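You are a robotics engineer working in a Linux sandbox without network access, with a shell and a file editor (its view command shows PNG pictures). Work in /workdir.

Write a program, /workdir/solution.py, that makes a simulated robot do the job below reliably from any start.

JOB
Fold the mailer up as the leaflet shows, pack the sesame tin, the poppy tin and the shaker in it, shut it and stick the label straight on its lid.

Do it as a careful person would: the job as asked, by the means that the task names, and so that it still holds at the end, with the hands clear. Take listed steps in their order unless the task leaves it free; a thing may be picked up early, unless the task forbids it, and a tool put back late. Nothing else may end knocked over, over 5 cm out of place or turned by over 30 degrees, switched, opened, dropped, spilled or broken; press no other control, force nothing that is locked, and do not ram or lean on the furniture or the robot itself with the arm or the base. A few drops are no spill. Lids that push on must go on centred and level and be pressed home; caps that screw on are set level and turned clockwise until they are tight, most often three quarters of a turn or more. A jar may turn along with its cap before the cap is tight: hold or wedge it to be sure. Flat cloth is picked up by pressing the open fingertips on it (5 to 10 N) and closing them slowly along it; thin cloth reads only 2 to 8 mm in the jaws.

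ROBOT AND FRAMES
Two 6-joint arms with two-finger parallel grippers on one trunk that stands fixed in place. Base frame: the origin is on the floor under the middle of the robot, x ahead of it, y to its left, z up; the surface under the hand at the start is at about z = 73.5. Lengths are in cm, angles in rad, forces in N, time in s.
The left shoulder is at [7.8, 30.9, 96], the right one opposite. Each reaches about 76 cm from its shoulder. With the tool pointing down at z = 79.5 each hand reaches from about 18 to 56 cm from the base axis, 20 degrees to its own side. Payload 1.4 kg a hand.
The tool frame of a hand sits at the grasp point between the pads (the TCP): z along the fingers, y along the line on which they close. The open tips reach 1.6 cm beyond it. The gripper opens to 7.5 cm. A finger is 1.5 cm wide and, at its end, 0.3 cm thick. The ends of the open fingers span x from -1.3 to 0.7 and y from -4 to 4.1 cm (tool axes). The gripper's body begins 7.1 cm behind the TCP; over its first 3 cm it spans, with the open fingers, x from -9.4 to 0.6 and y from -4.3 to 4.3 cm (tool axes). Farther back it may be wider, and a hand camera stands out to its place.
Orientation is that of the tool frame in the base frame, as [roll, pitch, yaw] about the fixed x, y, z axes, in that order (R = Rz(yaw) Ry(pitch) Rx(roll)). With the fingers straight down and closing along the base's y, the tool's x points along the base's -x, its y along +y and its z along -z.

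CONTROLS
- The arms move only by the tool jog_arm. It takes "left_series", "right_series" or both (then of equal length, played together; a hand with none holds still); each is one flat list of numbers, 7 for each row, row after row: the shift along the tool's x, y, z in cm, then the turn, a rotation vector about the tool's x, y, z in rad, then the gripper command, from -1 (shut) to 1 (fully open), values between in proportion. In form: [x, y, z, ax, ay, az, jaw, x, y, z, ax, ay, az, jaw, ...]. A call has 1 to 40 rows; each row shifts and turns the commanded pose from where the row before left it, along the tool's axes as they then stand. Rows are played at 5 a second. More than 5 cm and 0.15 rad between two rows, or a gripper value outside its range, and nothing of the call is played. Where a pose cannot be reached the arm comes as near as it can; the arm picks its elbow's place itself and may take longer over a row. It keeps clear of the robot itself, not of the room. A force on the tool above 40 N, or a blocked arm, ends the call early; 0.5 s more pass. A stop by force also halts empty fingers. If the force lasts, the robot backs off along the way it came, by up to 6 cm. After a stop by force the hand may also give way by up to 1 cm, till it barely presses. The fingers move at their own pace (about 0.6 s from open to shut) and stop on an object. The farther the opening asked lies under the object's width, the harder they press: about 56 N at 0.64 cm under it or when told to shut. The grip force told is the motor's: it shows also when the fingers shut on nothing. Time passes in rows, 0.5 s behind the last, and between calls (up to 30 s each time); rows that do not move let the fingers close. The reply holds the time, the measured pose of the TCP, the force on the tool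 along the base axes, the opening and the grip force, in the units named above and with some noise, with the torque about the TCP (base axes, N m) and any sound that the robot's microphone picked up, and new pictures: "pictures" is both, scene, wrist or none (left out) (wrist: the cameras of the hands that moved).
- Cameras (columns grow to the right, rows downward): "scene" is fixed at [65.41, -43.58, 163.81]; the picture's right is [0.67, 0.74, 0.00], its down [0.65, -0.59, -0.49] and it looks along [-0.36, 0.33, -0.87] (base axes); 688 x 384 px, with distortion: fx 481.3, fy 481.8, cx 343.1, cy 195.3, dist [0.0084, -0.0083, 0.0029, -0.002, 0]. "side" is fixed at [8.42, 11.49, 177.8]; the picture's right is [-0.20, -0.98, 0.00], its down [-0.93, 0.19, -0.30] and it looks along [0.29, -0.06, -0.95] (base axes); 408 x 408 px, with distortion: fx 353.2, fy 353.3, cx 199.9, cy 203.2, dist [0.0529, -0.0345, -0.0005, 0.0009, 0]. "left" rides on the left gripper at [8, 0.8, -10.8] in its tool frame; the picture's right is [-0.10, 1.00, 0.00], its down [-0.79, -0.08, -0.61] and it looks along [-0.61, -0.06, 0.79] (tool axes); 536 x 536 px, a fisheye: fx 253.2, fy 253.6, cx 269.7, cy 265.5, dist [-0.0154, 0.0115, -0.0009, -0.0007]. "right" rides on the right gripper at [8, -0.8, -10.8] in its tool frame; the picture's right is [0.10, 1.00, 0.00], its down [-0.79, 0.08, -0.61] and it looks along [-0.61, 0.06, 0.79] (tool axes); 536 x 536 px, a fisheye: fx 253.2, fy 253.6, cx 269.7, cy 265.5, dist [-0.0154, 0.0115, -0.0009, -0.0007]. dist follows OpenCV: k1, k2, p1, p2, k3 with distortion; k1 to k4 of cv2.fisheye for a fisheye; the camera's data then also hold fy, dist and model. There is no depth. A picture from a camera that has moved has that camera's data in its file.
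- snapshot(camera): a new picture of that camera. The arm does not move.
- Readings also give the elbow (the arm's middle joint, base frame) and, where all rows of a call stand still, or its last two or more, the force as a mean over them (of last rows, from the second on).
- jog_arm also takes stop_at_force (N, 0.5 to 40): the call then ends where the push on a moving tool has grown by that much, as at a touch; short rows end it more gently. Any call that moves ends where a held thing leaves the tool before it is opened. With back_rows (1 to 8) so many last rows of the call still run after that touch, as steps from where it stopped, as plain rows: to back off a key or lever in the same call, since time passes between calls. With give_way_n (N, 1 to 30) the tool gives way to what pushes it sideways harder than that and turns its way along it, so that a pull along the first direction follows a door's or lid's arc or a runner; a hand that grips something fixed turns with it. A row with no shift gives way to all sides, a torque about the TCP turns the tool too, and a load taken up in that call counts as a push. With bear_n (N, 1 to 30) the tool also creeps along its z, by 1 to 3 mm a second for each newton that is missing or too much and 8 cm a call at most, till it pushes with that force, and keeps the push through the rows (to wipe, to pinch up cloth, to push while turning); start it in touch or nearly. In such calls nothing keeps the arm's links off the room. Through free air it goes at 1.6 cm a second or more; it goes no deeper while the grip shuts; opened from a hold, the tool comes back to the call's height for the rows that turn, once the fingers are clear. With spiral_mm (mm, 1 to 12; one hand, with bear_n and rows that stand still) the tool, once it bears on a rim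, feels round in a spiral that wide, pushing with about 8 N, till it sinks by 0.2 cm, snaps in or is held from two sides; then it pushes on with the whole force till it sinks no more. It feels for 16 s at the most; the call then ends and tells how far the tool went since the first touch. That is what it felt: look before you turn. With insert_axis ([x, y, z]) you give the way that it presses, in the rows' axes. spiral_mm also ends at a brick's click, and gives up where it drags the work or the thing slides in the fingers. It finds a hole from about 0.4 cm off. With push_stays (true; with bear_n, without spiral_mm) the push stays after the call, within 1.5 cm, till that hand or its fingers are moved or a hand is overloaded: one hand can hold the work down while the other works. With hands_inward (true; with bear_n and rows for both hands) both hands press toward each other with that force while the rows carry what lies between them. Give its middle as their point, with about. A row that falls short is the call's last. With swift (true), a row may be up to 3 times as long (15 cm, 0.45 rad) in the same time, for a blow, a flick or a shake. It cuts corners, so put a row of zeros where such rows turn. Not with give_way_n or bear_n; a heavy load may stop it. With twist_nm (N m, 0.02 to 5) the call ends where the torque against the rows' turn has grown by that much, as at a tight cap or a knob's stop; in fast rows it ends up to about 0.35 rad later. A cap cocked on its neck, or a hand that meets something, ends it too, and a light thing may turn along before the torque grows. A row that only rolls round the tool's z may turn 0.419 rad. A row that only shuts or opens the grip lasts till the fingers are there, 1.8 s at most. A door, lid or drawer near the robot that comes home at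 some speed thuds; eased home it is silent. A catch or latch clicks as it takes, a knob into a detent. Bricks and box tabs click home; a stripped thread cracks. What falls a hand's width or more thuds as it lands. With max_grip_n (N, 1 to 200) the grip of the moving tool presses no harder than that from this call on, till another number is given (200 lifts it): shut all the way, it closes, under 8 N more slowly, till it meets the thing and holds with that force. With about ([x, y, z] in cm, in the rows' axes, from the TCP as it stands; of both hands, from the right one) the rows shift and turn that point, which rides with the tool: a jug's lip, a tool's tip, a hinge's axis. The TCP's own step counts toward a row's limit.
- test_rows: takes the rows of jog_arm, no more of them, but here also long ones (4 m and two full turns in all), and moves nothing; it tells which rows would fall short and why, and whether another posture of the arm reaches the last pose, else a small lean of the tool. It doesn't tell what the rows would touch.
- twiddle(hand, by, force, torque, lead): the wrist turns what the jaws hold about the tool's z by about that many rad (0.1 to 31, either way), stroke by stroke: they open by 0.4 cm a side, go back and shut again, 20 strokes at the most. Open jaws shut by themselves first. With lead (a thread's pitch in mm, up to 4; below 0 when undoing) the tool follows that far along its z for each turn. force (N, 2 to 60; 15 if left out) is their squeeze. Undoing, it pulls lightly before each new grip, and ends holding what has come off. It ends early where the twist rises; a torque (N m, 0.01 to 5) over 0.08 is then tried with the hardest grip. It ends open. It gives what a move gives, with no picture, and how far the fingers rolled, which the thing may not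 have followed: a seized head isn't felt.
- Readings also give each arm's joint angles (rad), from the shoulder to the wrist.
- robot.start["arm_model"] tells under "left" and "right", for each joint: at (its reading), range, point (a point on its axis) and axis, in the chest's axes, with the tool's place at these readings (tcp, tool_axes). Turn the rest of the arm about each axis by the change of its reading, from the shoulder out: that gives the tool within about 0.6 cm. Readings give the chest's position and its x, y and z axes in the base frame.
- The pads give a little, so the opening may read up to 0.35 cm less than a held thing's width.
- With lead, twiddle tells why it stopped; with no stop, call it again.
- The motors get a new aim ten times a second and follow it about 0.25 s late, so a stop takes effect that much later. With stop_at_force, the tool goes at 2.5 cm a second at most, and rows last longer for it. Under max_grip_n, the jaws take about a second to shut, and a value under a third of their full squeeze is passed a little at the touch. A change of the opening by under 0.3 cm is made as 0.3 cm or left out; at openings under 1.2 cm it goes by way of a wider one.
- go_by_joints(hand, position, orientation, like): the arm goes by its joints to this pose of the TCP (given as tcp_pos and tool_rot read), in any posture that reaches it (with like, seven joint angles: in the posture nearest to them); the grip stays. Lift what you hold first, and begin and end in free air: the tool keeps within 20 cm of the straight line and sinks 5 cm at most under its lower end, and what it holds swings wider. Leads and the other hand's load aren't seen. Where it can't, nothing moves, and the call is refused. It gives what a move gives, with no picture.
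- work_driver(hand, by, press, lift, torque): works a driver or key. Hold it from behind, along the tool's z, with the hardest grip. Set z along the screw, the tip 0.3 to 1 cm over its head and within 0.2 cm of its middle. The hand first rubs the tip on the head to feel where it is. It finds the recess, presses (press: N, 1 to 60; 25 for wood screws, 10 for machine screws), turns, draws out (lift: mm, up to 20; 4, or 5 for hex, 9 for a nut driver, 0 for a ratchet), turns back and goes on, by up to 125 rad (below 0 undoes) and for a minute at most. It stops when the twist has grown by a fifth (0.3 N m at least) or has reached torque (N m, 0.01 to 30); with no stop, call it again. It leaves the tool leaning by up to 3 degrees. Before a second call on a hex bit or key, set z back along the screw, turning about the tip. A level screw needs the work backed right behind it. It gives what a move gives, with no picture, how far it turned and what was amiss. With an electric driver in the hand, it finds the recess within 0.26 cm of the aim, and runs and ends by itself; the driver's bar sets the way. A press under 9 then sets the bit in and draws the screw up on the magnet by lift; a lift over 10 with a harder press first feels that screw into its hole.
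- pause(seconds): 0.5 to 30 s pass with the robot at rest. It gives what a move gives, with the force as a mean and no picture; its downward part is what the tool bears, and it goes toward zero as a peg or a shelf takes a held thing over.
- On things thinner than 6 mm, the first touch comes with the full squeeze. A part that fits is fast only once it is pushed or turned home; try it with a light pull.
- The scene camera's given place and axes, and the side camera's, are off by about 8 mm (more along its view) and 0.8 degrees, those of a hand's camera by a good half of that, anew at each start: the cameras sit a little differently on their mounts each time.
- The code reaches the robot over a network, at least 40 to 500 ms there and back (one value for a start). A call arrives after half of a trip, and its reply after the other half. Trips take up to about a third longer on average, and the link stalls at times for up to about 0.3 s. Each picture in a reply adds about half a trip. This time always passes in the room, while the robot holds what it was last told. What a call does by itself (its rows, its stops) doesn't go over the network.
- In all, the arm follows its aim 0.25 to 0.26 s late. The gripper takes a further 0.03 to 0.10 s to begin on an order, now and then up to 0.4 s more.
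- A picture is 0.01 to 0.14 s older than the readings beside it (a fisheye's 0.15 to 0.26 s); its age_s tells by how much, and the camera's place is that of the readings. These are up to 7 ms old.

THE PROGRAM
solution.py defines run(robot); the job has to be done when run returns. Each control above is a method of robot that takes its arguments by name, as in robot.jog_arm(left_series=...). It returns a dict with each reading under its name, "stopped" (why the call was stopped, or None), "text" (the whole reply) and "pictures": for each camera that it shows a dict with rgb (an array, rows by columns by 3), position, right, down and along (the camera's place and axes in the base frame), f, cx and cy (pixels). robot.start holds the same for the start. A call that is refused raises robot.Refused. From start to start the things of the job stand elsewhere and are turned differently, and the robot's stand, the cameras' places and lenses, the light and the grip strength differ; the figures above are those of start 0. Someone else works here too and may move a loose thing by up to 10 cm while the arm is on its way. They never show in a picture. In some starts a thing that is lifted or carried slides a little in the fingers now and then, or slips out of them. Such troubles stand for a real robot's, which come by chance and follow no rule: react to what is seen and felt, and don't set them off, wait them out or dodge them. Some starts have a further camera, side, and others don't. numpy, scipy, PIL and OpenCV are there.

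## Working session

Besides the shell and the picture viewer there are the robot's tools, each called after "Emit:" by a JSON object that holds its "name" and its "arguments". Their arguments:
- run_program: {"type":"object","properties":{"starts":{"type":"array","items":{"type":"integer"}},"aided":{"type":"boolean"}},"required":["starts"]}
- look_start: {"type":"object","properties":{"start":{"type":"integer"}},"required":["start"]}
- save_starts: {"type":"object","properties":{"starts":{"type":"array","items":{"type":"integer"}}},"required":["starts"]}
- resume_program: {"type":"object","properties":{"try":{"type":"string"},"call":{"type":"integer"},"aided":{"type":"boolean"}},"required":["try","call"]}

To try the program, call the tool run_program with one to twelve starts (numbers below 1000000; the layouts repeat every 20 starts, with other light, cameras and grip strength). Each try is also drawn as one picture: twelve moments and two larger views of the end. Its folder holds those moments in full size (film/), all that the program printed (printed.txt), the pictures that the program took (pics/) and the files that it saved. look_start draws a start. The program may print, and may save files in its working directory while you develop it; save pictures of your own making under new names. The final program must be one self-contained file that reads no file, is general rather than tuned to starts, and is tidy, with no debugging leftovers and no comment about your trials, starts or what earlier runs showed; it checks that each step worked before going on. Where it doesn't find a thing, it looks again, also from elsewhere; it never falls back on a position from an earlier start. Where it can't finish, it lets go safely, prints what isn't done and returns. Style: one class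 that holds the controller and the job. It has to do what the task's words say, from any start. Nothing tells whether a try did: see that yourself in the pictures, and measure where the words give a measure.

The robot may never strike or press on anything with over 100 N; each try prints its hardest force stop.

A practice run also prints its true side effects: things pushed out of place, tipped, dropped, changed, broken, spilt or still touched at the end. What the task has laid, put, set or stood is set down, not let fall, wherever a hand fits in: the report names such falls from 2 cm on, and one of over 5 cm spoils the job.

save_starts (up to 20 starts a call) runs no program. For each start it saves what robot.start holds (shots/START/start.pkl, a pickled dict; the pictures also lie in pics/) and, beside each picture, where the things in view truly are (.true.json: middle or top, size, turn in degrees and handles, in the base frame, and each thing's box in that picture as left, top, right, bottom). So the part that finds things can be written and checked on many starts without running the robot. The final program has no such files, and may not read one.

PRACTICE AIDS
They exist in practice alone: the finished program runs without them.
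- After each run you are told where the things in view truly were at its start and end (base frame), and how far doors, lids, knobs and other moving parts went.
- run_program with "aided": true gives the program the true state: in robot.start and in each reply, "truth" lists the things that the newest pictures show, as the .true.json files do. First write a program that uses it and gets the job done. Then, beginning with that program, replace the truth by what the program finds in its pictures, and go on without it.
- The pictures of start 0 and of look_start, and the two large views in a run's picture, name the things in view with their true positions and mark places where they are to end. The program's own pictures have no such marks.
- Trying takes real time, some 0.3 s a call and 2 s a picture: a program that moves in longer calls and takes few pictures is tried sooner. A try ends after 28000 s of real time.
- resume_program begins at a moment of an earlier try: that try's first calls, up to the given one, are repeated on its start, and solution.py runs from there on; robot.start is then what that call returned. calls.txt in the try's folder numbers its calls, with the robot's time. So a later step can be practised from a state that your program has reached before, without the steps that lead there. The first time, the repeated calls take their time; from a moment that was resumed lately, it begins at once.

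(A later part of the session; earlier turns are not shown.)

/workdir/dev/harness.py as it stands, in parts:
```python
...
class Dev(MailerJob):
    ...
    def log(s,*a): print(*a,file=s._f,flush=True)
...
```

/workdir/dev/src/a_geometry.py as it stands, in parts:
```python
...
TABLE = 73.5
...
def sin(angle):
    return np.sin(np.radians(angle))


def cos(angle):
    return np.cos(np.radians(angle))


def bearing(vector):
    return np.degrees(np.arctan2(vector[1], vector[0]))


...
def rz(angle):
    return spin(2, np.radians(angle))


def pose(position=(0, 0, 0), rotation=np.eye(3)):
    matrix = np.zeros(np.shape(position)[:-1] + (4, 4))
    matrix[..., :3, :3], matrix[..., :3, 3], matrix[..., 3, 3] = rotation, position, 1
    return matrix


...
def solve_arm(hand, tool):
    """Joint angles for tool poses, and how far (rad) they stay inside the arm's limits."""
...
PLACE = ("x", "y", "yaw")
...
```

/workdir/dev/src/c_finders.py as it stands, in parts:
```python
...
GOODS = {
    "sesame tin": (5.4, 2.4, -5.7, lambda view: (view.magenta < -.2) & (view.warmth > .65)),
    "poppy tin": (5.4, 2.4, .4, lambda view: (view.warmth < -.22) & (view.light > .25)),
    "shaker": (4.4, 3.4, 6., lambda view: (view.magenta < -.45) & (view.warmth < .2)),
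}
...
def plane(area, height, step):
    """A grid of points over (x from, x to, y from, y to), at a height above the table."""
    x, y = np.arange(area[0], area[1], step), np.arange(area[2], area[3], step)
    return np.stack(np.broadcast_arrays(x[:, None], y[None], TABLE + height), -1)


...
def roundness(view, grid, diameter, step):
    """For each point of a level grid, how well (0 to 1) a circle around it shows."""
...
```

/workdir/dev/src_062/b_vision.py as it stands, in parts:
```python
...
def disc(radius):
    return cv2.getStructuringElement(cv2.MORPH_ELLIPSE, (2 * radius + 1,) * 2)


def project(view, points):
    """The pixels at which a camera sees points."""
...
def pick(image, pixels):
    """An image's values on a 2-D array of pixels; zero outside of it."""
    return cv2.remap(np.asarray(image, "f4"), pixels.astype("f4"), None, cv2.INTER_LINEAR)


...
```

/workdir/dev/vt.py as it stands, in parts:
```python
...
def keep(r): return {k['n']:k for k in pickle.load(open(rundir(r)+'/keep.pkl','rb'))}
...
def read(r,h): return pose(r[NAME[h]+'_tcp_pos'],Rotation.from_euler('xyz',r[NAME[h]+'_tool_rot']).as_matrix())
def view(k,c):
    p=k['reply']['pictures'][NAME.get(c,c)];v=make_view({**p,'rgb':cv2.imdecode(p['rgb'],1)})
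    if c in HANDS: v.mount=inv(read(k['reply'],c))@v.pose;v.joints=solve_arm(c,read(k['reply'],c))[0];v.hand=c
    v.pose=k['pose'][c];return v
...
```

View /workdir/dev/v.png

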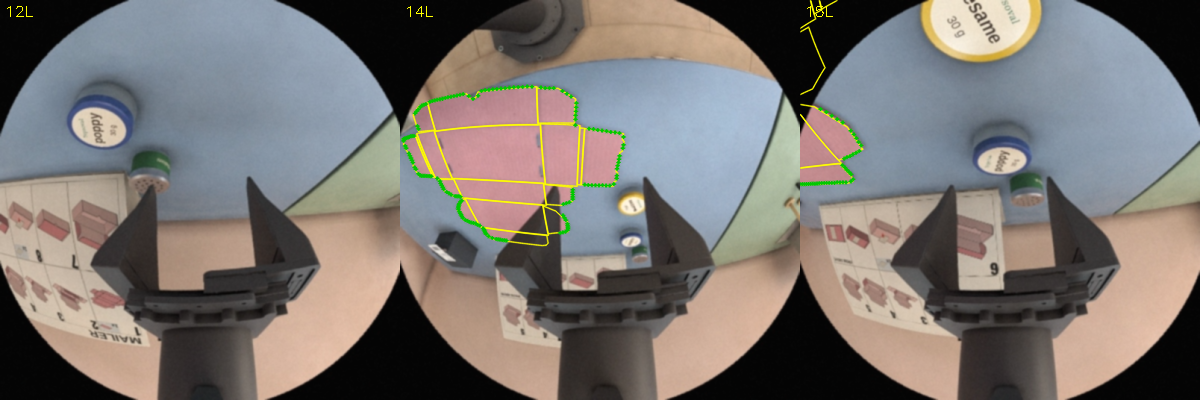

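```bash
cd /workdir/dev; for s in 22 27; do grep -B3 -A3 "in the hand" ../runs/063_start$s/log.txt | tr -s ' ' | cut -c1-190; echo; done; grep -B4 -A1 "tip up\|FAIL raise" ../runs/063_start{28,32}/log.txt | tr -s ' ' | cut -c28-250; grep -B1 -A1 "FAIL fold" ../runs/063_start{24,33}/log.txt | tr -s ' ' | cut -c28-330
```

```text
23 check_held l [-0. 0.1 6.6] e [-0. 0.1 -0.2] w 5.3 sesame=(65.3,16.1,78.8,0)
24 check_held !! stopped in row 6 (left hand): the held thing left the tool; the commanded pose is now the measured one [-1.8, 0.8, -0.2] l [ 3.6 -27. 6.9] e [ 3.6 -27. 4.5] w 3.9 sesame=(59
25 check_held l [-0.2 0.1 2.4] e [-0.2 0.1 -0.1] w 3.9 r [-38.5 -56.2 14. ] e [-0. -0. -0.] w 6.9
 FAIL set the sesame tin aside the sesame tin isn't in the hand
26 let_go l [-5. 1. 7.7] e [-0.2 -0.1 0. ] w 5.9 r [-42.1 -59. 18.9] e [-0. -0.1 0.1] w 7.5
27 act l [ 9.9 24.6 14.1] e [-0. 0. 0.1] w 6.8 r [ -9.3 -10.5 13.8] e [-0.1 0. -0.2] w 7.1
 SEE 516 0.97 [ 41.1 -12.3 28.6] err [ 0.1 -0.1 -0.4]

108 confirm !! stopped in row 13 (left hand): the held thing left the tool; the commanded pose is now the measured one [-0.7, 1.3, 0.4] [0.9, 0.3, -0.5] l [-4.8 26.9 4.2] e [-0.8 5.9 -0.3] w
109 confirm l [-4. 21. 4.4] e [-0. -0. -0.1] w 3.9 r [ -3.6 -20.1 14.1] e [-0.3 -0.3 0.1] w 7.0
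 SEE 224 0.76 [40.9 8.1 2.2] err [ 0.2 -0. 0.2]
 FAIL pack the poppy tin the poppy tin isn't in the hand
110 let_go l [-5.4 23.7 10.8] e [0.2 0. 0.2] w 5.9 r [ -5.2 -20.2 19. ] e [-0. -0.1 0.1] w 7.5
111 act l [-2.2 20.2 14. ] e [ 0.1 0.1 -0. ] w 7.1 r [ -3.9 -20. 13.8] e [-0.1 -0.2 -0.2] w 7.2
 SEE 360 0.97 [40.8 8. 2.1] err [ 0.1 -0.1 0.1]

-49 raise_walls l [10.4 10.3 2. ] e [ 1.9 -0.2 -0.4] w 0.2 r [ -2.1 -23.8 15.1] e [-0.1 0.2 0.1] w 7.0 BW=20 L=35 M=(35.3,2.3,-7,55)
- SEE 210 0.47 [32.1 3.6 -9.5] err [-3.2 1.3 -2.5] tilt=57~3/?
-50 raise_walls !! right hand SHORT: row 14 (row 14: the arm would meet the other arm; short by 0.7 cm and 0.017 rad) r [-2. 1.7 16.9] e [-2.7 -0.8 2.8] w 6.1
-51 regain_command !! stopped in row 1 (left hand): the force on the tool changed by as much as was asked; the commanded pose now li [-1.3, -0.8, 0.5] l [10.9 10.1 2.1] e [ 2.1 -0.1 -0.3] w 0.2
: FAIL raise the walls a pose was out of reach
-52 let_go l [19. 20.1 8.2] e [ 7.3 -0.1 -2.3] w 2.2 r [ 0.6 -14.1 20. ] e [ 0. -0. -0.] w 7.5 M=(33.2,2.7,-9,16)

-50 raise_walls l [10.3 10. 1.1] e [ 1.9 -0.5 -1.3] w 0.2 LBE=89 M=(34.1,1.8,-5,1)
-51 raise_walls l [ 4.9 10.4 4.5] e [ 0.7 -0.1 1.2] w 0.2 r [ -2.1 -23.9 15.1] e [-0.1 0.1 0.1] w 7.0 BW=53 LBE=91 M=(30.8,2.5,-5,0)
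-52 raise_walls l [10.2 10.1 1.7] e [ 1.7 -0.4 -0.7] w 0.2 r [ -2.1 -23.9 15.1] e [-0.1 0.1 0.1] w 7.0 BW=24 L=22 LBE=89 M=(35.6,1.8,-6,49)
- SEE 208 0.51 [33.9 1.9 -5.6] err [-1.7 0.1 0.4] tilt=61~0/?
: FAIL raise the walls the base didn't tip up
-53 let_go l [19.7 18.4 6.8] e [ 8.4 -0.8 -3.3] w 2.2 r [ -2.2 -23.8 19.3] e [ 0. -0. 0.3] w 7.5 L=7 M=(34.2,1.2,-4,20)
-71 sweep_front_ear l [-5.4 7.2 2.8] e [ 0. 0.2 -0.2] w 0.2 LFE=5 M=(40.6,9.7,0,0)
: FAIL fold the front ears a front ear didn't fold
-72 let_go l [-5.2 17.9 9.7] e [ 0.2 -0.1 -0. ] w 2.2 r [ -5.6 -18.1 11.1] e [ 0. -0.1 0.1] w 2.2

-37 act !! stopped in row 5 (right hand): the force on the tool passed its limit at 40 N (the readings are from after the [-0.4, 1.0, 0.9] [0.7, 0.6, -0.3] l [8.7 4.5 0.9] e [ 0.7 -0.5 -9.4] w 0.0 r [ 8.8 -16.5 0.6] e [ 0.8 -3. -8.4] w 3.0
: FAIL fold the right back ear stopped in row 5 (right hand): the force on the tool passed its limit at 40 N (the readings are from after the stop); the commanded pose is now the measured one
-38 let_go l [ 3.4 19.5 8.8] e [-0.6 0.2 -0.2] w 2.0 r [ 7.6 -19.1 9. ] e [ 0.1 -0.1 -0. ] w 5.0 M=(31.3,1.5,-12,0)
```

```bash
cd /workdir/dev; cat vt.py | head -40; sed -n '/^def project/,/^def silhouette/p' src/b_vision.py | head -40
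```

```text
"""offline helpers"""
import pickle,glob,time,sys,os
exec(''.join(open(f).read() for f in sorted(glob.glob('/workdir/dev/src/*.py')))+open('/workdir/dev/harness.py').read())
np.set_printoptions(precision=2,suppress=True,linewidth=200)
inv=np.linalg.inv
def rundir(r): return sorted(glob.glob(f'/workdir/runs/{r}') or glob.glob(f'/workdir/runs/{r}*'))[0] if ':' not in r else '/workdir/runs/%s_start%s'%tuple(r.split(':'))
def keep(r): return {k['n']:k for k in pickle.load(open(rundir(r)+'/keep.pkl','rb'))}
def mem(r): return {n:pickle.loads(m) for n,m in pickle.load(open(rundir(r)+'/mem.pkl','rb')).items()}
def read(r,h): return pose(r[NAME[h]+'_tcp_pos'],Rotation.from_euler('xyz',r[NAME[h]+'_tool_rot']).as_matrix())
def view(k,c):
    p=k['reply']['pictures'][NAME.get(c,c)];v=make_view({**p,'rgb':cv2.imdecode(p['rgb'],1)})
    if c in HANDS: v.mount=inv(read(k['reply'],c))@v.pose;v.joints=solve_arm(c,read(k['reply'],c))[0];v.hand=c
    v.pose=k['pose'][c];return v
def draw(v,shape=None,S=400,cls=False,c=None):
    im=np.ascontiguousarray(v.rgb.clip(0,255).astype('u1')[...,::-1]) if not cls else cv2.cvtColor((v.card*100+128).astype('u1'),cv2.COLOR_GRAY2BGR)
    o=np.zeros(2);n=536
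    if not v.fisheye: n=260;o=np.clip(project(v,np.array([*(c if c is not None else [shape['x']+3,shape['y']]),78])).astype(int)-130,0,[688-n,384-n]);im=im[o[1]:o[1]+n,o[0]:o[0]+n]
    im=cv2.resize(im,(S,S),interpolation=cv2.INTER_AREA if S<n else cv2.INTER_CUBIC);f=lambda p:np.rint(((p-o+.5)*S/n-.5)*16).astype('i4')
    if shape:
        px=project(v,rim_points(shape,v.pose[:3,3]));cv2.polylines(im,np.split(f(px),RIM_STARTS),True,(0,255,255),1,cv2.LINE_AA,4)
        i,nn,off,_=match_outline(v,shape,3)
        for p in f(px[i]+nn*off[:,None]): cv2.circle(im,tuple(map(int,p)),24,(0,200,0),-1,cv2.LINE_AA,4)
    return im
def sheet(ims,n=3,f='/workdir/dev/v.png'):
    ims=list(ims);n=min(n,len(ims));ims+=[ims[0]*0]*(-len(ims)%n);cv2.imwrite(f,np.vstack([np.hstack(ims[i:i+n]) for i in range(0,len(ims),n)]))
if __name__=='__main__':
    # vt.py run[:start] 12l 12R 14s ... (capital = with model)
    ims=[]
    for a in sys.argv[1:]:
        if a[-1].isdigit(): K=keep(a);continue
        k=K[int(a[:-1])];sh=k.get('fit',k['shape']);im=draw(view(k,{'l':1,'r':-1,'s':'scene'}[a[-1].lower()]),sh if a[-1].isupper() else None,int(os.environ.get('S',400)),c=[sh['x']+3,sh['y']]);cv2.putText(im,a,(4,16),0,.5,(0,255,255),1);ims.append(im)
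    sheet(ims,int(os.environ.get('C',3)))
def project(view, points):
    """The pixels at which a camera sees points."""
    x, y, z = np.moveaxis((points - view.pose[:3, 3]) @ view.pose[:3, :3], -1, 0)
    k = view.dist
    if view.fisheye:
        radius = np.hypot(x, y) + 1e-9
        angle = np.minimum(np.arctan2(radius, z), 2)
        gain = angle * np.polyval([*k[3::-1], 1], angle ** 2) / radius
        x, y = x * gain, y * gain
    else:
        x, y = x / z, y / z
        square = x * x + y * y
        gain = np.polyval([k[4], k[1], k[0], 1], square) + 2 * k[2] * y + 2 * k[3] * x
        x, y = x * gain + k[3] * square, y * gain + k[2] * square
    return np.stack([x, y], -1) * view.focal + view.centre


def pick(image, pixels):
    """An image's values on a 2-D array of pixels; zero outside of it."""
    return cv2.remap(np.asarray(image, "f4"), pixels.astype("f4"), None, cv2.INTER_LINEAR)


def silhouette(pixels, size):
```

```bash
cd /workdir/dev; V=1 W=210 G='raise_walls|tilt=|FAIL' N=13 ./sh.py 063:32,28 4 | sed 's/ [ps][a-z]*=([^)]*)//g; s/raise_walls//; s/ r\[-2.1[^w]*\]//'; V=1 W=150 G='raise_walls|tilt=|FAIL' N=4 ./sh.py 063:20,22,23,24,25,27,29,31,33 4 | sed 's/ [ps][a-z]*=([^)]*)//g; s/raise_walls//; s/ r\[[^w]*\]//; s/ l\[[^e]*e/ e/; s/w0.2//; s/SEE \([0-9]* [.0-9]*\).*err/S\1/' | awk '/^####/{printf "\n%s",$2;next} {printf " |%s",$0}'; python3 vt.py 063:32 49L 52R 52S
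```

```text
#### 063_start32
50  l[10.3 10 1.1]e[1.9 -.5 -1.3]w0.2 LBE=89 M=(34.1,1.8,-5,1)
51  l[4.9 10.4 4.5]e[.7 -.1 1.2]w0.2 BW=53 LBE=91 M=(30.8,2.5,-5,0)
52  l[10.2 10.1 1.7]e[1.7 -.4 -.7]w0.2 BW=24 L=22 LBE=89 M=(35.6,1.8,-6,49)
(52) SEE 208 .51 [33.9 1.9 -5.6] err [-1.7 .1 .4] tilt=61~0/?
(52) FAIL raise the walls the base didn't tip up
(54) SEE 532 .97 [33.8 1.2 -3.8] err [-.4 0 .2] BW=4~0/24? FW=-3~2/0? tilt=21~1/?
(56) SEE 533 .97 [33.7 1.9 -2.3] err [0 .1 .7] BW=24~0/24? tilt=1~1/?
60  l[7.4 10.4 3.6]e[.2 0 .2]w0.2
61  l[6.8 10.3 4.3]e[.6 -.2 .6]w0.2 r[-2.2 -24.1 15.1]e[-.2 -.1 .1] BW=48 M=(34.5,5.1,-6,0)
62  l[8.8 10.5 2.7]e[.4 0 .3]w0.2 r[-2.2 -24.1 15.1]e[-.2 -.1 .1] BW=37 M=(34.6,5.2,-5,39)
(62) SEE 387 .91 [33.5 5.3 -5] err [-1.1 .1 0] tilt=41~0/?
63  r[1.6 2.6 14.2]e[.9 .1 .2]w0.2 BW=70 FW=14 M=(37,5,-5,73)
(67) SEE 489 .96 [33.2 5.7 -5.6] err [.1 0 .4] BW=47~0/90? FW=53~1/54? tilt=0~1/?
#### 063_start28
47  l[9.9 10.3 1.8]e[1.5 -.2 -.6]w0.2 M=(32.9,2.6,-6,0)
48  l[6.3 10.3 4.9]e[1.4 -.3 1.6]w0.2 r[-2 -23.8 15.1]e[0 .2 .1] BW=44 M=(31.2,3,-6,0)
49  l[10.4 10.3 2]e[1.9 -.2 -.4]w0.2 BW=20 L=35 M=(35.3,2.3,-7,55)
(49) SEE 210 .47 [32.1 3.6 -9.5] err [-3.2 1.3 -2.5] tilt=57~3/?
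50  !! right hand SHORT: row 14 (row 14: the arm would meet the other arm; short by .7 cm and .017 rad)w6.1
(51) FAIL raise the walls a pose was out of reach
(53) SEE 512 .98 [33 2.7 -9] err [-.2 0 0] BW=7~0/20? FW=-2~2/1? tilt=17~1/?
(55) SEE 514 .97 [33 2.9 -7.3] err [.1 0 -.3] BW=23~0/20? tilt=1~1/?
61  l[7.4 10.6 3.2]e[.1 .1 -.2]w0.2
62  l[6.8 10.5 3.9]e[.3 0 .1]w0.2 r[-2.3 -24 14.9]e[-.3 0 -.1] BW=43 M=(33.8,3,-7,0)
63  l[8.8 10.5 3]e[.3 0 .5]w0.2 r[-2.3 -24 14.9]e[-.3 0 -.1] BW=35 M=(34.8,2.7,-5,42)
(63) SEE 344 .79 [33.4 3.2 -5.3] err [-1.4 .5 -.3] tilt=43~0/?
64  r[1.7 2.6 13.9]e[1.1 .1 -.2]w0.2 BW=65 FW=14 M=(37.1,2.5,-5,72)

063_start20 |45  e[-.1 -.2 .2] M=(33,3.5,-2,0) |46  e[.1 -.2 .6] BW=81 M=(33.9,3.5,-3,0) |47  e[.4 -.1 .3] BW=38 M=(34.7,3.4,-2,37) |(47) S356 .89 [-.9 .1 .4] tilt=37~0/?
063_start22 |47  e[0 .1 -.1] |48  e[.2 -.2 .7] BW=82 LBE=93 M=(34.9,-.5,8,0) |49  e[.2 -.2 0] BW=39 LBE=90 M=(36.6,-.4,10,39) |(49) S421 .98 [-1.1 -.2 -.4] tilt=40~0/?
063_start23 |41  e[.2 0 0] LBE=89 |42  e[.1 -.1 .5] BW=81 LBE=92 M=(33.4,1.5,3,0) |43  e[.5 -.1 .1] BW=38 LBE=89 M=(33.8,1.7,4,38) |(43) S346 .91 [-1 .2 -.3] tilt=36~0/?
063_start24 |37  e[.2 -.1 .1] M=(30.1,1.9,5,0) |38  e[.4 -.5 .8] BW=81 M=(33.9,1.5,3,0) |39  e[.3 -.3 .2] BW=39 M=(31.5,1.7,6,39) |(39) S361 .96 [-1.2 -.2 -.4] tilt=39~0/?
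063_start25 |40  e[0 0 -.1] M=(33.1,3,5,0) |41  e[0 -.1 .6] BW=81 M=(33.4,3.1,3,0) |42  e[.2 .1 0] BW=39 M=(34.6,3.1,5,38) |(42) S373 .89 [-1 -.1 -.3] tilt=39~0/?
063_start27 |45  e[.5 -.1 .1] |46  e[.3 -.2 .3] BW=80 LBE=89 M=(33.6,4.1,1,0) |47  e[.7 -.3 .3] BW=38 M=(33.7,4.2,0,37) |(47) S355 .94 [-.8 .1 .3] tilt=37~0/?
063_start29 |47  e[.2 0 .3] M=(32.9,3,-3,0) |48  e[.2 -.3 .7] BW=81 M=(34,2.9,-4,0) |49  e[.4 0 .4] BW=38 LBE=89 LOW=3 M=(34.4,2.8,-2,37) |(49) S327 .91 [-1 0 -.1] tilt=38~0/?
063_start31 |44  e[.1 0 .1] |45  e[.4 -.2 .6] BW=80 M=(33.9,8.6,4,0) |46  e[.4 -.1 .2] BW=38 M=(33.4,8.6,6,38) |(46) S201 .86 [-1.1 -.1 -.3] tilt=37~0/?
063_start33 |50  e[.7 .1 -.3] |51  e[.6 -.5 1.1] BW=79 M=(33.7,1.5,-12,0) |52  e[.8 0 -.2] BW=38 M=(33,1.4,-9,39) |(52) S352 .97 [-1.1 .1 .2] tilt=39~0/?
```

View /workdir/dev/v.png

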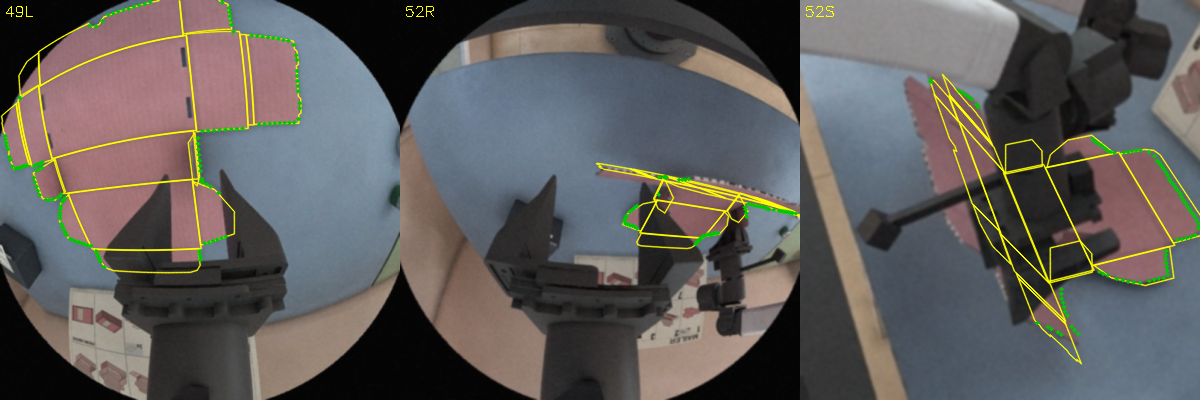

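```bash
cd /workdir/dev; cat > t21.py <<'E'
from vt import *
for s,c in ((32,50),(28,47),(33,50),(27,45),(20,45),(22,47)):
    C=pickle.load(open(f'/workdir/runs/063_start{s}/calls.pkl','rb'))
    for k in (c-1,c):
        cmd,rd=C[k-1][1][:2];a,b=solve_arm(1,cmd),solve_arm(1,rd)
        print(s,k,a[0],round(float(a[1]),2),np.degrees(b[0]-a[0]))
E
python3 t21.py; V=1 G='PLACE' ./sh.py 063:32,28,33,27,20 4 | cut -c1-100; grep -h CAL ../runs/063_start{32,28,33}/log.txt | tr -s ' '| cut -c1-100
```

```text
32 49 [0.4  1.01 0.99 1.3  1.5  0.34] 0.23 [ 0.13 -0.55  0.06 -0.11  0.23  0.12]
32 50 [0.38 1.37 0.57 1.51 1.45 0.3 ] 0.02 [ 0.    0.05  0.2  -3.71  0.11 -0.06]
28 46 [0.42 1.02 0.99 1.32 1.56 0.28] 0.22 [ 0.07 -0.71  0.84 -0.85  0.57  0.25]
28 47 [0.41 1.38 0.54 1.51 1.51 0.25] 0.02 [-0.04  0.42 -1.6   0.58  0.41  0.02]
33 49 [0.46 0.99 1.03 1.29 1.53 0.31] 0.25 [ 0.24 -0.38  0.74 -0.61  0.68  0.33]
33 50 [0.44 1.33 0.64 1.51 1.49 0.28] 0.03 [-0.07 -0.21 -0.24 -1.45  0.57  0.07]
27 44 [0.3  0.93 1.15 1.3  1.46 0.35] 0.24 [ 0.14 -0.15  0.13 -0.14  0.4   0.18]
27 45 [0.28 1.24 0.83 1.48 1.41 0.32] 0.05 [ 0.09  0.05 -1.27  0.2   0.09  0.12]
20 44 [0.35 0.96 1.1  1.28 1.47 0.31] 0.25 [ 0.47 -1.05  1.28 -0.86  0.26  0.49]
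20 45 [0.33 1.28 0.75 1.48 1.43 0.27] 0.06 [ 0.43 -0.65  0.39 -0.02  0.21  0.34]
22 46 [0.38 0.97 1.08 1.27 1.49 0.56] 0.26 [ 0.16 -0.9   1.16 -0.89  0.36  0.52]
22 47 [0.35 1.27 0.77 1.44 1.41 0.51] 0.09 [ 0.04 -0.7   0.98 -0.73  0.18  0.4 ]
#### 063_start32
(42) PLACE [33.5 2.5 0] .0 [1.9 1.8 4.6 5.2 9 4.9 9 9 9 9]
(44) PLACE [33.5 2.5 0] .0 [1.9 1.8 4.6 5.2 9 4.9 9 9 9 9]
(46) PLACE [33.5 2.5 0] .1 [1.9 1.8 4.6 5.2 9 4.9 9 9 9 9]
(54) PLACE [33.5 2.5 0] .1 [1.9 1.7 4.6 5.2 9 5.7 9 9 9 9]
(56) PLACE [33 7 -6] .1 [2 1.9 4.3 4.3 9 9 9 9 9 9]
(58) PLACE [33.5 5.3 -4.9] .0 [1.3 2.3 4.5 4.8 9 9 9 9 9 9]
#### 063_start28
(39) PLACE [33 3 0] .0 [2.1 2.2 5.9 4 9 5.6 9 9 9 9]
(41) PLACE [33 3 0] .0 [2.1 2.1 5.9 4 9 5.6 9 9 9 9]
(43) PLACE [33 3 0] .0 [2.1 2 5.9 4 9 5.6 9 9 9 9]
(53) PLACE [33 3 0] .0 [2.1 1.9 5.9 4 9 7.2 9 9 9 9]
(55) PLACE [33 3 0] .1 [2.1 1.7 5.9 4 9 9 9 9 9 9]
(57) PLACE [33 3 0] .1 [2.1 1.7 5.9 4 9 9 9 9 9 9]
#### 063_start33
(42) PLACE [32 2 0] .0 [3 2.2 7.9 2.7 3.4 2 9 9 6.9 9]
(44) PLACE [32 2 0] .0 [3 2.1 7.9 2.7 3.4 2 9 9 6.9 9]
(46) PLACE [32 2 0] .0 [3 2 7.9 2.7 3.4 2 9 9 6.8 9]
#### 063_start27
(39) PLACE [32.5 4 4.5] .1 [2 1.7 3.8 3.8 9 1.8 9 9 9 9]
(41) PLACE [32.5 5.5 3] .2 [1.8 1.6 3.2 3.9 9 2 9 9 9 9]
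(43) PLACE [32.5 4.5 .4] .3 [.9 1.8 5 3.7 9 2.1 9 9 9 9]
#### 063_start20
(39) PLACE [33 5 0] .0 [2 1.9 4.5 4.1 9 2.2 9 9 9 9]
(41) PLACE [33 4.5 0] .1 [1.9 1.7 4.8 4.1 9 2.2 9 9 9 9]
(43) PLACE [33.2 3.7 -1.9] .1 [1 2.1 5.9 4 9 2.2 9 9 9 9]
 CAL [ 0.2 -0.5 1.1 -0.3 0.5 -1. 0. 0. 0.2 0.5 0.6 0.4 -0.4 0.6 -0.1 -0.1 -0. -0. 0.6 0.2 0.5] [ 0.4
 CAL [-0.5 -0.4 1. -0.7 -2.7 0.8 0. 0. 0.2 0.4 0.6 0.4 -0.7 -0.5 0.8 0.3 0. 0.1 0.6 0.1 0.5] [ 0.1 -
 CAL [-0.3 -0.4 0.8 0. -1.1 -1.2 0. 0. 0.2 0.5 0.6 0.4 -0.7 -0.3 0.5 0.2 0.1 0. 0.6 0. 0.5] [-0. -0.
```

```bash
cd /workdir/dev; cat > t21.py <<'E'
import re,glob,numpy as np
np.set_printoptions(precision=1,suppress=True,linewidth=200)
R=[]
for f in sorted(glob.glob('/workdir/runs/063_*/log.txt')):
    L=open(f).read().split('\n');cur=None;k=0
    for i,l in enumerate(L):
        m=re.match(r'== (\d+)',l);k=int(m[1]) if m else k
        m=re.match(r'\s+SEE \d+ \S+ \[(.*?)\]',l)
        if m: cur=np.array(m[1].split(),float)
        m=re.match(r'\s+PLACE \[(.*?)\]',l)
        if m and cur is not None and k<=5:
            p=np.array(m[1].split(),float)
            if np.abs(p-cur).max()>.11 and 'confirm' in L[i+1] and ' act ' in L[i+3] and 'SEE' in L[i+4]:
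                e=np.array(re.match(r'\s+SEE \d+ \S+ \[(.*?)\]',L[i+4])[1].split(),float)
                for h in (1,-1):
                    P=lambda q:q[:2]+12.5*h*np.array([-np.sin(np.radians(q[2])),np.cos(np.radians(q[2]))])
                    w,g=P(p)-P(cur),P(e)-P(cur);n=np.linalg.norm(w);R.append((n,n-g@w/n,abs(np.cross(w/n,g)),abs(w[0])/n))
R=np.array(R)
for a,b in ((0,.7),(.7,1.2),(1.2,1.8),(1.8,3),(3,6),(6,30)):
    m=(R[:,0]>a)&(R[:,0]<=b);print(a,b,m.sum(),'lag',np.percentile(R[m,1],[10,50,90]),'side',np.percentile(R[m,2],[50,90]))
E
python3 t21.py 2>&1 | grep -v -i deprec | grep lag
```

```text
0 0.7 5 lag [0.4 0.4 0.5] side [0.1 0.2]
0.7 1.2 13 lag [0.6 0.8 0.9] side [0.  0.1]
1.2 1.8 24 lag [0.8 1.1 1.5] side [0.1 0.2]
1.8 3 30 lag [1.  1.6 2.4] side [0.1 0.3]
3 6 20 lag [1.4 1.9 2.5] side [0.1 0.4]
6 30 10 lag [1.7 2.1 3.4] side [0.2 0.4]
```

```bash
cd /workdir/dev; cat > t21.py <<'E'
from vt import *
TK={'sesame tin':'sesame','poppy tin':'poppyt','shaker':'shaker'}
acc={n:[] for n in GOODS};top={n:[] for n in GOODS}
zs=np.arange(-.4,4.1,.3);an=np.arange(-75,76,25)
for s in (20,22,23,24,25,27,28,29,31,32,33,35):
    K=keep(f'063:{s}')
    for n,k in K.items():
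        if n<11 or 1 not in k['pose']: continue
        v=None
        for name,t in TK.items():
            if t in k['fresh']:
                p=np.array(k['tr'][t][:3]);d=k['pose'][1][:3,3]-p
                if p[2]<75.3 and p[1]>22 and 10<np.linalg.norm(d[:2])<20 and -d@k['pose'][1][:3,2]/np.linalg.norm(d)>.8:
                    v=v or view(k,1);b=bearing(d);r=GOODS[name][0]/2
                    P=np.array([[[p[0]+r*cos(b+a),p[1]+r*sin(b+a),TABLE+z] for a in an] for z in zs])
                    acc[name].append(pick(GOODS[name][3](v),project(v,P)))
print(zs)
for n in GOODS: A=np.array(acc[n]);print(n,len(A),A.mean((0,2)),np.percentile(A.mean(2),10,axis=0),A.max(1).mean(0),sep='\n ')
E
python3 t21.py
```

```text
[-0.4 -0.1  0.2  0.5  0.8  1.1  1.4  1.7  2.   2.3  2.6  2.9  3.2  3.5  3.8]
sesame tin
 29
 [0.   0.   0.02 0.03 0.05 0.08 0.15 0.27 0.45 0.62 0.72 0.74 0.64 0.45 0.29]
 [0.   0.   0.   0.   0.   0.   0.   0.   0.   0.4  0.59 0.64 0.33 0.21 0.14]
 [0.74 1.   1.   0.97 1.   0.9  0.04]
poppy tin
 37
 [0.   0.   0.02 0.03 0.05 0.09 0.15 0.26 0.42 0.57 0.61 0.58 0.42 0.25 0.13]
 [0.   0.   0.   0.   0.   0.   0.   0.   0.02 0.36 0.39 0.31 0.18 0.07 0.  ]
 [0.74 1.   1.   1.   1.   0.84 0.09]
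shaker
 28
 [0.02 0.04 0.09 0.19 0.34 0.48 0.58 0.63 0.57 0.49 0.31 0.11 0.   0.   0.  ]
 [0.   0.   0.   0.   0.   0.01 0.3  0.43 0.45 0.32 0.   0.   0.   0.   0.  ]
 [0.82 0.95 1.   1.   1.   0.12 0.  ]
```

```bash
cd /workdir/dev; cat > t21.py <<'E'
from vt import *
from multiprocessing import Pool
TK={'sesame tin':'sesame','poppy tin':'poppyt','shaker':'shaker'}
BAND={'sesame tin':(1.9,2.4),'poppy tin':(1.9,2.4),'shaker':(1.2,2)}
def fc(view,name,area,step=.2):
    diameter, height, _, marked = GOODS[name]
    top, marks = plane(area, height, step), marked(view)
    near = disc(int((diameter / 2 + 2.5) / step)) * step ** 2
    coloured = cv2.filter2D(pick(marks, project(view, top)), -1, near) > .6
    if not coloured.any(): return None
    r1=roundness(view, top, diameter, step)[coloured];r2=roundness(view, top - height * Z, diameter, step)[coloured]
    spots=top[coloured];o=np.argsort(-r1-.7*r2)[:20000];spots,r1,r2=spots[o],r1[o],r2[o]
    facing=bearing((view.pose[:3,3]-spots).T)[:,None]+np.arange(-60,61,20)
    side=spots[:,None]+diameter/2*rz(facing)@X
    share=np.mean([pick(marks,project(view,side+(z-height)*Z)).mean(1) for z in BAND[name]],0)
    return spots[:,:2].astype('f4'),r1,r2,share
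def one(s):
    K=keep(f'063:{s}');out=[]
    for n,k in K.items():
        if 1 not in k['pose'] or (n>32 and n%3): continue
        v=view(k,1)
        for name,t in TK.items():
            if t not in k['tr']: continue
            p=np.array(k['tr'][t][:3]);d=p-v.pose[:3,3];r=fc(v,name,(16,82,-30,64))
            if r is not None:
                sc=r[1]+.7*r[2]+r[3];o=np.argsort(-sc)[:1500];r=[a[o] for a in r]
            out.append((s,n,name,p,t in k['fresh'],np.linalg.norm(d),np.degrees(np.arccos(d@v.pose[:3,2]/np.linalg.norm(d))),r))
    return out
R=sum(Pool(2).map(one,(20,22,23,24,25,27,28,29,31,32,33,35)),[]);pickle.dump(R,open('fc.pkl','wb'));print(len(R))
E
time OMP_NUM_THREADS=1 python3 t21.py; cat > t20.py <<'E'
import pickle,numpy as np
np.set_printoptions(precision=2,suppress=True,linewidth=200)
R=pickle.load(open('fc.pkl','rb'))
for w,gate in ((0,0),(0,.4),(.5,.3),(1,.3),(.5,.5)):
  print('w',w,gate)
  for name in ('sesame tin','poppy tin','shaker'):
    good=[];bad=[];err=[]
    for s,n,nm,p,fr,d,a,r in R:
        if nm!=name or r is None or p[2]>75.6: continue
        sc=(r[1]+.7*r[2]+w*r[3])*(r[3]>=gate);i=sc.argmax();e=np.linalg.norm(r[0][i]-p[:2])
        if e<2: good.append(sc[i]);err.append(e if d<30 else np.nan)
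        else: bad.append((round(float(sc[i]),2),s,n,round(float(e),1)))
    print('  ',name,len(good),np.percentile(good,[3,10,25,50]),np.nanpercentile(err,[50,90]),sorted(bad)[::-1][:4])
E
python3 t20.py
```

```text
1422
w 0 0
   sesame tin 304 [0.46 0.7  0.96 1.02] [0.51 1.51] [(1.27, 28, 7, 2.1), (1.26, 29, 132, 5.7), (1.26, 27, 132, 5.4), (1.25, 29, 123, 5.8)]
   poppy tin 302 [0.34 0.65 0.86 0.9 ] [0.58 1.39] [(1.28, 32, 15, 7.6), (1.16, 32, 14, 7.8), (1.08, 28, 8, 3.1), (1.05, 27, 2, 2.2)]
   shaker 263 [0.43 0.65 0.76 0.8 ] [0.5  1.42] [(0.96, 35, 21, 10.5), (0.95, 35, 28, 11.1), (0.94, 35, 15, 9.8), (0.93, 35, 18, 10.7)]
w 0 0.4
   sesame tin 328 [0.33 0.6  0.93 1.02] [0.58 1.53] [(1.27, 28, 7, 2.1), (1.18, 28, 10, 2.2), (1.16, 28, 1, 2.2), (1.11, 32, 4, 2.3)]
   poppy tin 315 [0.   0.   0.85 0.89] [0.57 1.25] [(1.08, 28, 8, 3.1), (1.05, 27, 2, 2.2), (1.01, 25, 4, 2.4), (0.98, 23, 2, 2.3)]
   shaker 288 [0.28 0.54 0.74 0.79] [0.5  1.39] [(0.87, 27, 3, 3.8), (0.83, 28, 4, 2.5), (0.82, 35, 2, 3.1), (0.78, 23, 2, 2.3)]
w 0.5 0.3
   sesame tin 329 [0.57 0.95 1.37 1.46] [0.62 1.61] [(1.76, 28, 7, 2.1), (1.65, 28, 10, 2.1), (1.57, 28, 2, 2.1), (1.45, 25, 3, 3.0)]
   poppy tin 320 [0.   0.47 1.14 1.28] [0.57 1.27] [(1.5, 28, 8, 2.9), (1.43, 25, 4, 2.3), (1.42, 23, 2, 2.3), (1.38, 29, 4, 2.0)]
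   shaker 288 [0.51 0.88 1.1  1.18] [0.5  1.37] [(1.22, 23, 2, 2.2), (1.21, 28, 4, 2.4), (1.16, 35, 2, 3.0), (1.11, 27, 3, 3.6)]
w 1 0.3
   sesame tin 331 [0.81 1.31 1.82 1.93] [0.64 1.71] [(2.07, 28, 2, 2.1), (1.93, 25, 3, 2.8), (1.85, 32, 4, 2.0), (1.76, 20, 4, 2.1)]
   poppy tin 319 [0.   0.65 1.45 1.68] [0.58 1.27] [(1.97, 28, 8, 2.9), (1.88, 25, 4, 2.3), (1.87, 23, 2, 2.3), (1.85, 29, 4, 2.0)]
   shaker 287 [0.74 1.22 1.48 1.58] [0.5  1.37] [(1.68, 23, 2, 2.2), (1.66, 28, 4, 2.4), (1.5, 35, 2, 2.4), (1.45, 27, 3, 3.6)]
w 0.5 0.5
   sesame tin 330 [0.   0.93 1.37 1.46] [0.6  1.61] [(1.76, 28, 7, 2.1), (1.65, 28, 10, 2.1), (1.57, 28, 2, 2.1), (1.45, 25, 3, 3.0)]
   poppy tin 320 [0.   0.   1.14 1.28] [0.57 1.27] [(1.5, 28, 8, 2.9), (1.43, 25, 4, 2.3), (1.42, 23, 2, 2.3), (1.38, 29, 4, 2.0)]
   shaker 288 [0.38 0.88 1.1  1.18] [0.5  1.36] [(1.22, 23, 2, 2.2), (1.21, 28, 4, 2.4), (1.16, 35, 2, 3.0), (1.11, 27, 3, 3.6)]
real	1m41.360s
user	2m55.440s
sys	0m7.317s
```

```bash
cd /workdir/dev; sed -i 's/if nm!=name or/if n<=10 or nm!=name or/; s/for w,gate in .*/for w,gate in ((0,.4),(.5,.3),(.5,.5)):/' t20.py; python3 t20.py; cat >> t20.py <<'E'
print()
for s,n,nm,p,fr,d,a,r in R:
    if s==35 and nm=='shaker' and n>10 and r is not None:
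        sc=(r[1]+.7*r[2]+.5*r[3])*(r[3]>=.3);i=sc.argmax();print('#',n,round(d),r[0][i]-p[:2],np.array([r[1][i],r[2][i],r[3][i],sc[i]]))
E
python3 t20.py | grep '#'
```

```text
w 0 0.4
   sesame tin 251 [0.43 0.78 0.94 1.01] [0.42 0.68] [(0.17, 35, 25, 5.0), (0.0, 35, 19, 5.0)]
   poppy tin 241 [0.   0.   0.86 0.89] [0.45 0.71] [(0.0, 32, 45, 61.9), (0.0, 28, 17, 4.4), (0.0, 23, 87, 5.0), (0.0, 20, 17, 78.1)]
   shaker 216 [0.31 0.59 0.75 0.79] [0.34 0.73] [(0.14, 27, 93, 3.0), (0.06, 32, 114, 4.5), (0.0, 31, 36, 20.8), (0.0, 29, 93, 10.2)]
w 0.5 0.3
   sesame tin 250 [0.74 1.08 1.39 1.46] [0.5  0.82] [(0.45, 35, 15, 5.2), (0.41, 35, 25, 5.0), (0.41, 35, 19, 5.0)]
   poppy tin 241 [0.   0.51 1.17 1.28] [0.45 0.74] [(0.0, 32, 45, 61.9), (0.0, 28, 17, 4.4), (0.0, 23, 87, 5.0), (0.0, 20, 17, 78.1)]
   shaker 216 [0.61 0.97 1.12 1.19] [0.38 0.59] [(0.49, 27, 93, 5.0), (0.43, 32, 114, 5.5), (0.26, 24, 27, 3.4), (0.0, 31, 36, 20.8)]
w 0.5 0.5
   sesame tin 251 [0.69 1.08 1.38 1.46] [0.5  0.82] [(0.0, 35, 25, 5.0), (0.0, 35, 19, 5.0)]
   poppy tin 241 [0.   0.   1.17 1.28] [0.45 0.74] [(0.0, 32, 45, 61.9), (0.0, 28, 17, 4.4), (0.0, 23, 87, 5.0), (0.0, 20, 17, 78.1)]
   shaker 216 [0.57 0.97 1.12 1.19] [0.38 0.59] [(0.32, 32, 114, 3.1), (0.19, 24, 27, 2.4), (0.0, 31, 36, 20.8), (0.0, 29, 93, 10.2)]
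# 12 21 [-0.4  0.4] [0.26 0.39 0.79 0.93]
# 14 52 [0. 0.] [0.29 0.5  0.69 0.98]
# 15 25 [0.  0.4] [0.37 0.3  0.82 0.99]
# 18 52 [-0.2  0. ] [0.25 0.5  0.73 0.97]
# 19 22 [0.  0.4] [0.42 0.48 0.81 1.17]
# 21 52 [0. 0.] [0.23 0.55 0.62 0.92]
# 22 21 [0.2 0.4] [0.43 0.5  0.79 1.17]
# 24 52 [-0.2  0. ] [0.24 0.5  0.72 0.95]
# 25 22 [0.2 0.4] [0.41 0.53 0.78 1.17]
# 28 52 [-0.8  0. ] [0.39 0.36 0.7  0.99]
```

```bash
cd /workdir/dev; cat > t21.py <<'E'
import re,glob,numpy as np
R=[]
for f in sorted(glob.glob('/workdir/runs/063_*/log.txt')):
    L=open(f).read().split('\n');k=0
    for i,l in enumerate(L):
        m=re.match(r'== (\d+)',l);k=int(m[1]) if m else k
        m=re.match(r'\s+SEE (\d+) (\S+) \[(.*?)\]',l)
        if m and ' confirm ' in L[i-1]: R.append((float(m[2]),int(m[1]),f[-10:-8],k,L[i-1].split()[0]))
print(len(R));print(sorted(R)[:22]);print(sorted(R,key=lambda r:r[1])[:12])
E
python3 t21.py; sed -n '/^def silhouette/,$p' src/b_vision.py; grep -l "Someone\|moved" ../runs/06[123]*/printed.txt | head; grep -h "has moved" ../runs/06[123]*/log.txt | sort | uniq -c
```

```text
346
[(0.16, 69, '28', 9, '116'), (0.21, 97, '32', 4, '55'), (0.29, 128, '28', 4, '54'), (0.63, 167, '31', 5, '59'), (0.66, 150, '31', 10, '105'), (0.67, 191, '31', 6, '81'), (0.67, 275, '23', 9, '87'), (0.68, 133, '31', 12, '152'), (0.68, 168, '31', 12, '150'), (0.68, 246, '20', 11, '129'), (0.68, 251, '31', 3, '34'), (0.69, 186, '31', 5, '52'), (0.69, 277, '23', 5, '56'), (0.7, 152, '31', 2, '27'), (0.7, 193, '31', 5, '54'), (0.7, 194, '31', 5, '56'), (0.7, 254, '31', 3, '32'), (0.71, 154, '31', 9, '98'), (0.71, 178, '20', 12, '135'), (0.72, 176, '31', 12, '147'), (0.72, 246, '20', 10, '101'), (0.73, 152, '31', 5, '70')]
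[(0.16, 69, '28', 9, '116'), (0.21, 97, '32', 4, '55'), (0.29, 128, '28', 4, '54'), (0.68, 133, '31', 12, '152'), (0.66, 150, '31', 10, '105'), (0.7, 152, '31', 2, '27'), (0.73, 152, '31', 5, '70'), (0.71, 154, '31', 9, '98'), (0.73, 164, '31', 13, '193'), (0.63, 167, '31', 5, '59'), (0.68, 168, '31', 12, '150'), (0.78, 175, '31', 10, '109')]
def silhouette(pixels, size):
    """The mask that the panels cover, given the pixels of their outline points."""
    mask = np.zeros(size, "u1")
    for outline in np.split(np.rint(pixels * 16).astype("i4"), RIM_STARTS):
        cv2.fillPoly(mask, [outline], 1, shift=4)
    return mask


def coverage(views, shape):
    """How many coarse pixels of card a shape covers, less those of background."""
    points = rim_points(shape)
    return sum(np.vdot(view.coarse, silhouette((project(view, points) - 1) / 3, view.coarse.shape))
               for view in views)


def search_shape(views, shape, spread):
    """Coarse fit: change the values named in `spread` till the model covers the card best."""
    def score(trial):
        return coverage(views, trial) - 2 * sum(((trial[key] - shape[key]) / spread[key]) ** 2
                                                for key in spread)

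    best, top = shape, score(shape)
    for stride in (2, 1, .5, .25, .12):
        improved = True
        while improved:
            improved = False
            for key in spread:
                for sign in (1, -1):
                    trial = {**best, key: best[key] + sign * stride * spread[key]}
                    value = score(trial)
                    if value > top + 1:
                        best, top, improved = trial, value, True
                        break
    return best


def match_outline(view, shape, reach):
    """Find the card's edge within `reach` pixels of the model's silhouette.

    Gives the matched outline points, their outward normals in the picture, the offsets along
    these, and how many points could have been matched.
    """
    points = rim_points(shape, view.pose[:3, 3])
    pixels = project(view, points)
    along = np.einsum("nij,nj->ni", panel_frames(shape)[RIM_PANEL, :3, :3], RIM_DIRECTION)
    normals = (project(view, points + .01 * along) - pixels) @ [[0, 1], [-1, 0]]
    normals /= np.linalg.norm(normals, axis=1, keepdims=True) + 1e-12
    cover = pick(silhouette(pixels, view.card.shape),
                 pixels[:, None] + np.array([-4, -2, 2, 4])[:, None] * normals[:, None])
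    outward = cover @ [.5, .5, -.5, -.5]
    normals *= np.sign(outward)[:, None]
    steps = np.arange(-reach - 3, reach + 4)
    lines = pick(view.card, pixels[:, None] + steps[:, None] * normals[:, None])
    split = np.argmax((np.cumsum(lines, 1) - .05 * abs(steps))[:, 2:-3], 1) + 2
    near = np.take_along_axis(lines, split[:, None] + np.arange(-2, 4), 1)
    across = steps[split, None] + np.arange(-5, 5)
    tint = pick(view.rgb, pixels[:, None] + across[..., None] * normals[:, None]) @ [1, -2, 1]
    inside, outside = tint[:, :2].mean(1), tint[:, -2:].mean(1)
    filled = (tint[:, 2:-2].mean(1) - outside) / np.maximum(inside - outside, 5)
    offsets = steps[split] - 3.5 + 6 * np.clip(filled, 0, 1)
    visible = (abs(outward) > .9) & ~RIM_CORNER
    found = visible & (near[:, :2].mean(1) > .5) & (near[:, 4:].mean(1) < -.5)
    open_to_view = visible & (lines[:, reach:reach + 7] != 0).all(1)
    return np.flatnonzero(found), normals[found], offsets[found], np.sum(open_to_view | found)


def refine_shape(views, shape, spread, expected):
    """Fine fit of the values named in `spread` to the card's edges.

    Gives the shape, the uncertainty of each value, and the number and share of outline points
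    that agree with the pictures.
    """
    keys = list(spread)
    prior = np.array([spread[key] ** -2. for key in keys])
    for reach in (16, 12, 8, 6, 4, 4, 3, 3):
        normal = np.diag(prior)
        pull = prior * [expected[key] - shape[key] for key in keys]
        points = rim_points(shape)
        moved = np.array([rim_points({**shape, key: shape[key] + .01}) for key in keys])
        agreeing = total = 0
        for view in views:
            index, normals, offsets, count = match_outline(view, shape, reach)
            slope = np.sum((project(view, moved[:, index]) - project(view, points[index]))
                           * normals, 2) / .01
            weight = .2 / (1 + (offsets / (reach / 3)) ** 2)
            normal += slope * weight @ slope.T
            pull += slope * weight @ offsets
            agreeing, total = agreeing + len(index), total + count
        change = np.linalg.solve(normal, pull)
        shape = {**shape, **{key: shape[key] + step for key, step in zip(keys, change)}}
    doubt = dict(zip(keys, np.sqrt(np.diag(np.linalg.inv(normal)))))
    return SimpleNamespace(shape=shape, doubt=doubt, points=agreeing, share=agreeing / max(total, 1))


../runs/061_start16/printed.txt
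../runs/062_start14/printed.txt
../runs/062_start15/printed.txt
../runs/063_start20/printed.txt
../runs/063_start22/printed.txt
../runs/063_start27/printed.txt
../runs/063_start28/printed.txt
../runs/063_start31/printed.txt
../runs/063_start32/printed.txt
      3   FAIL pack the poppy tin the poppy tin has moved
      1   FAIL pack the sesame tin the sesame tin has moved
      2   FAIL set the poppy tin aside the poppy tin has moved
      1   FAIL set the sesame tin aside the sesame tin has moved
      2   FAIL set the shaker aside the shaker has moved
```

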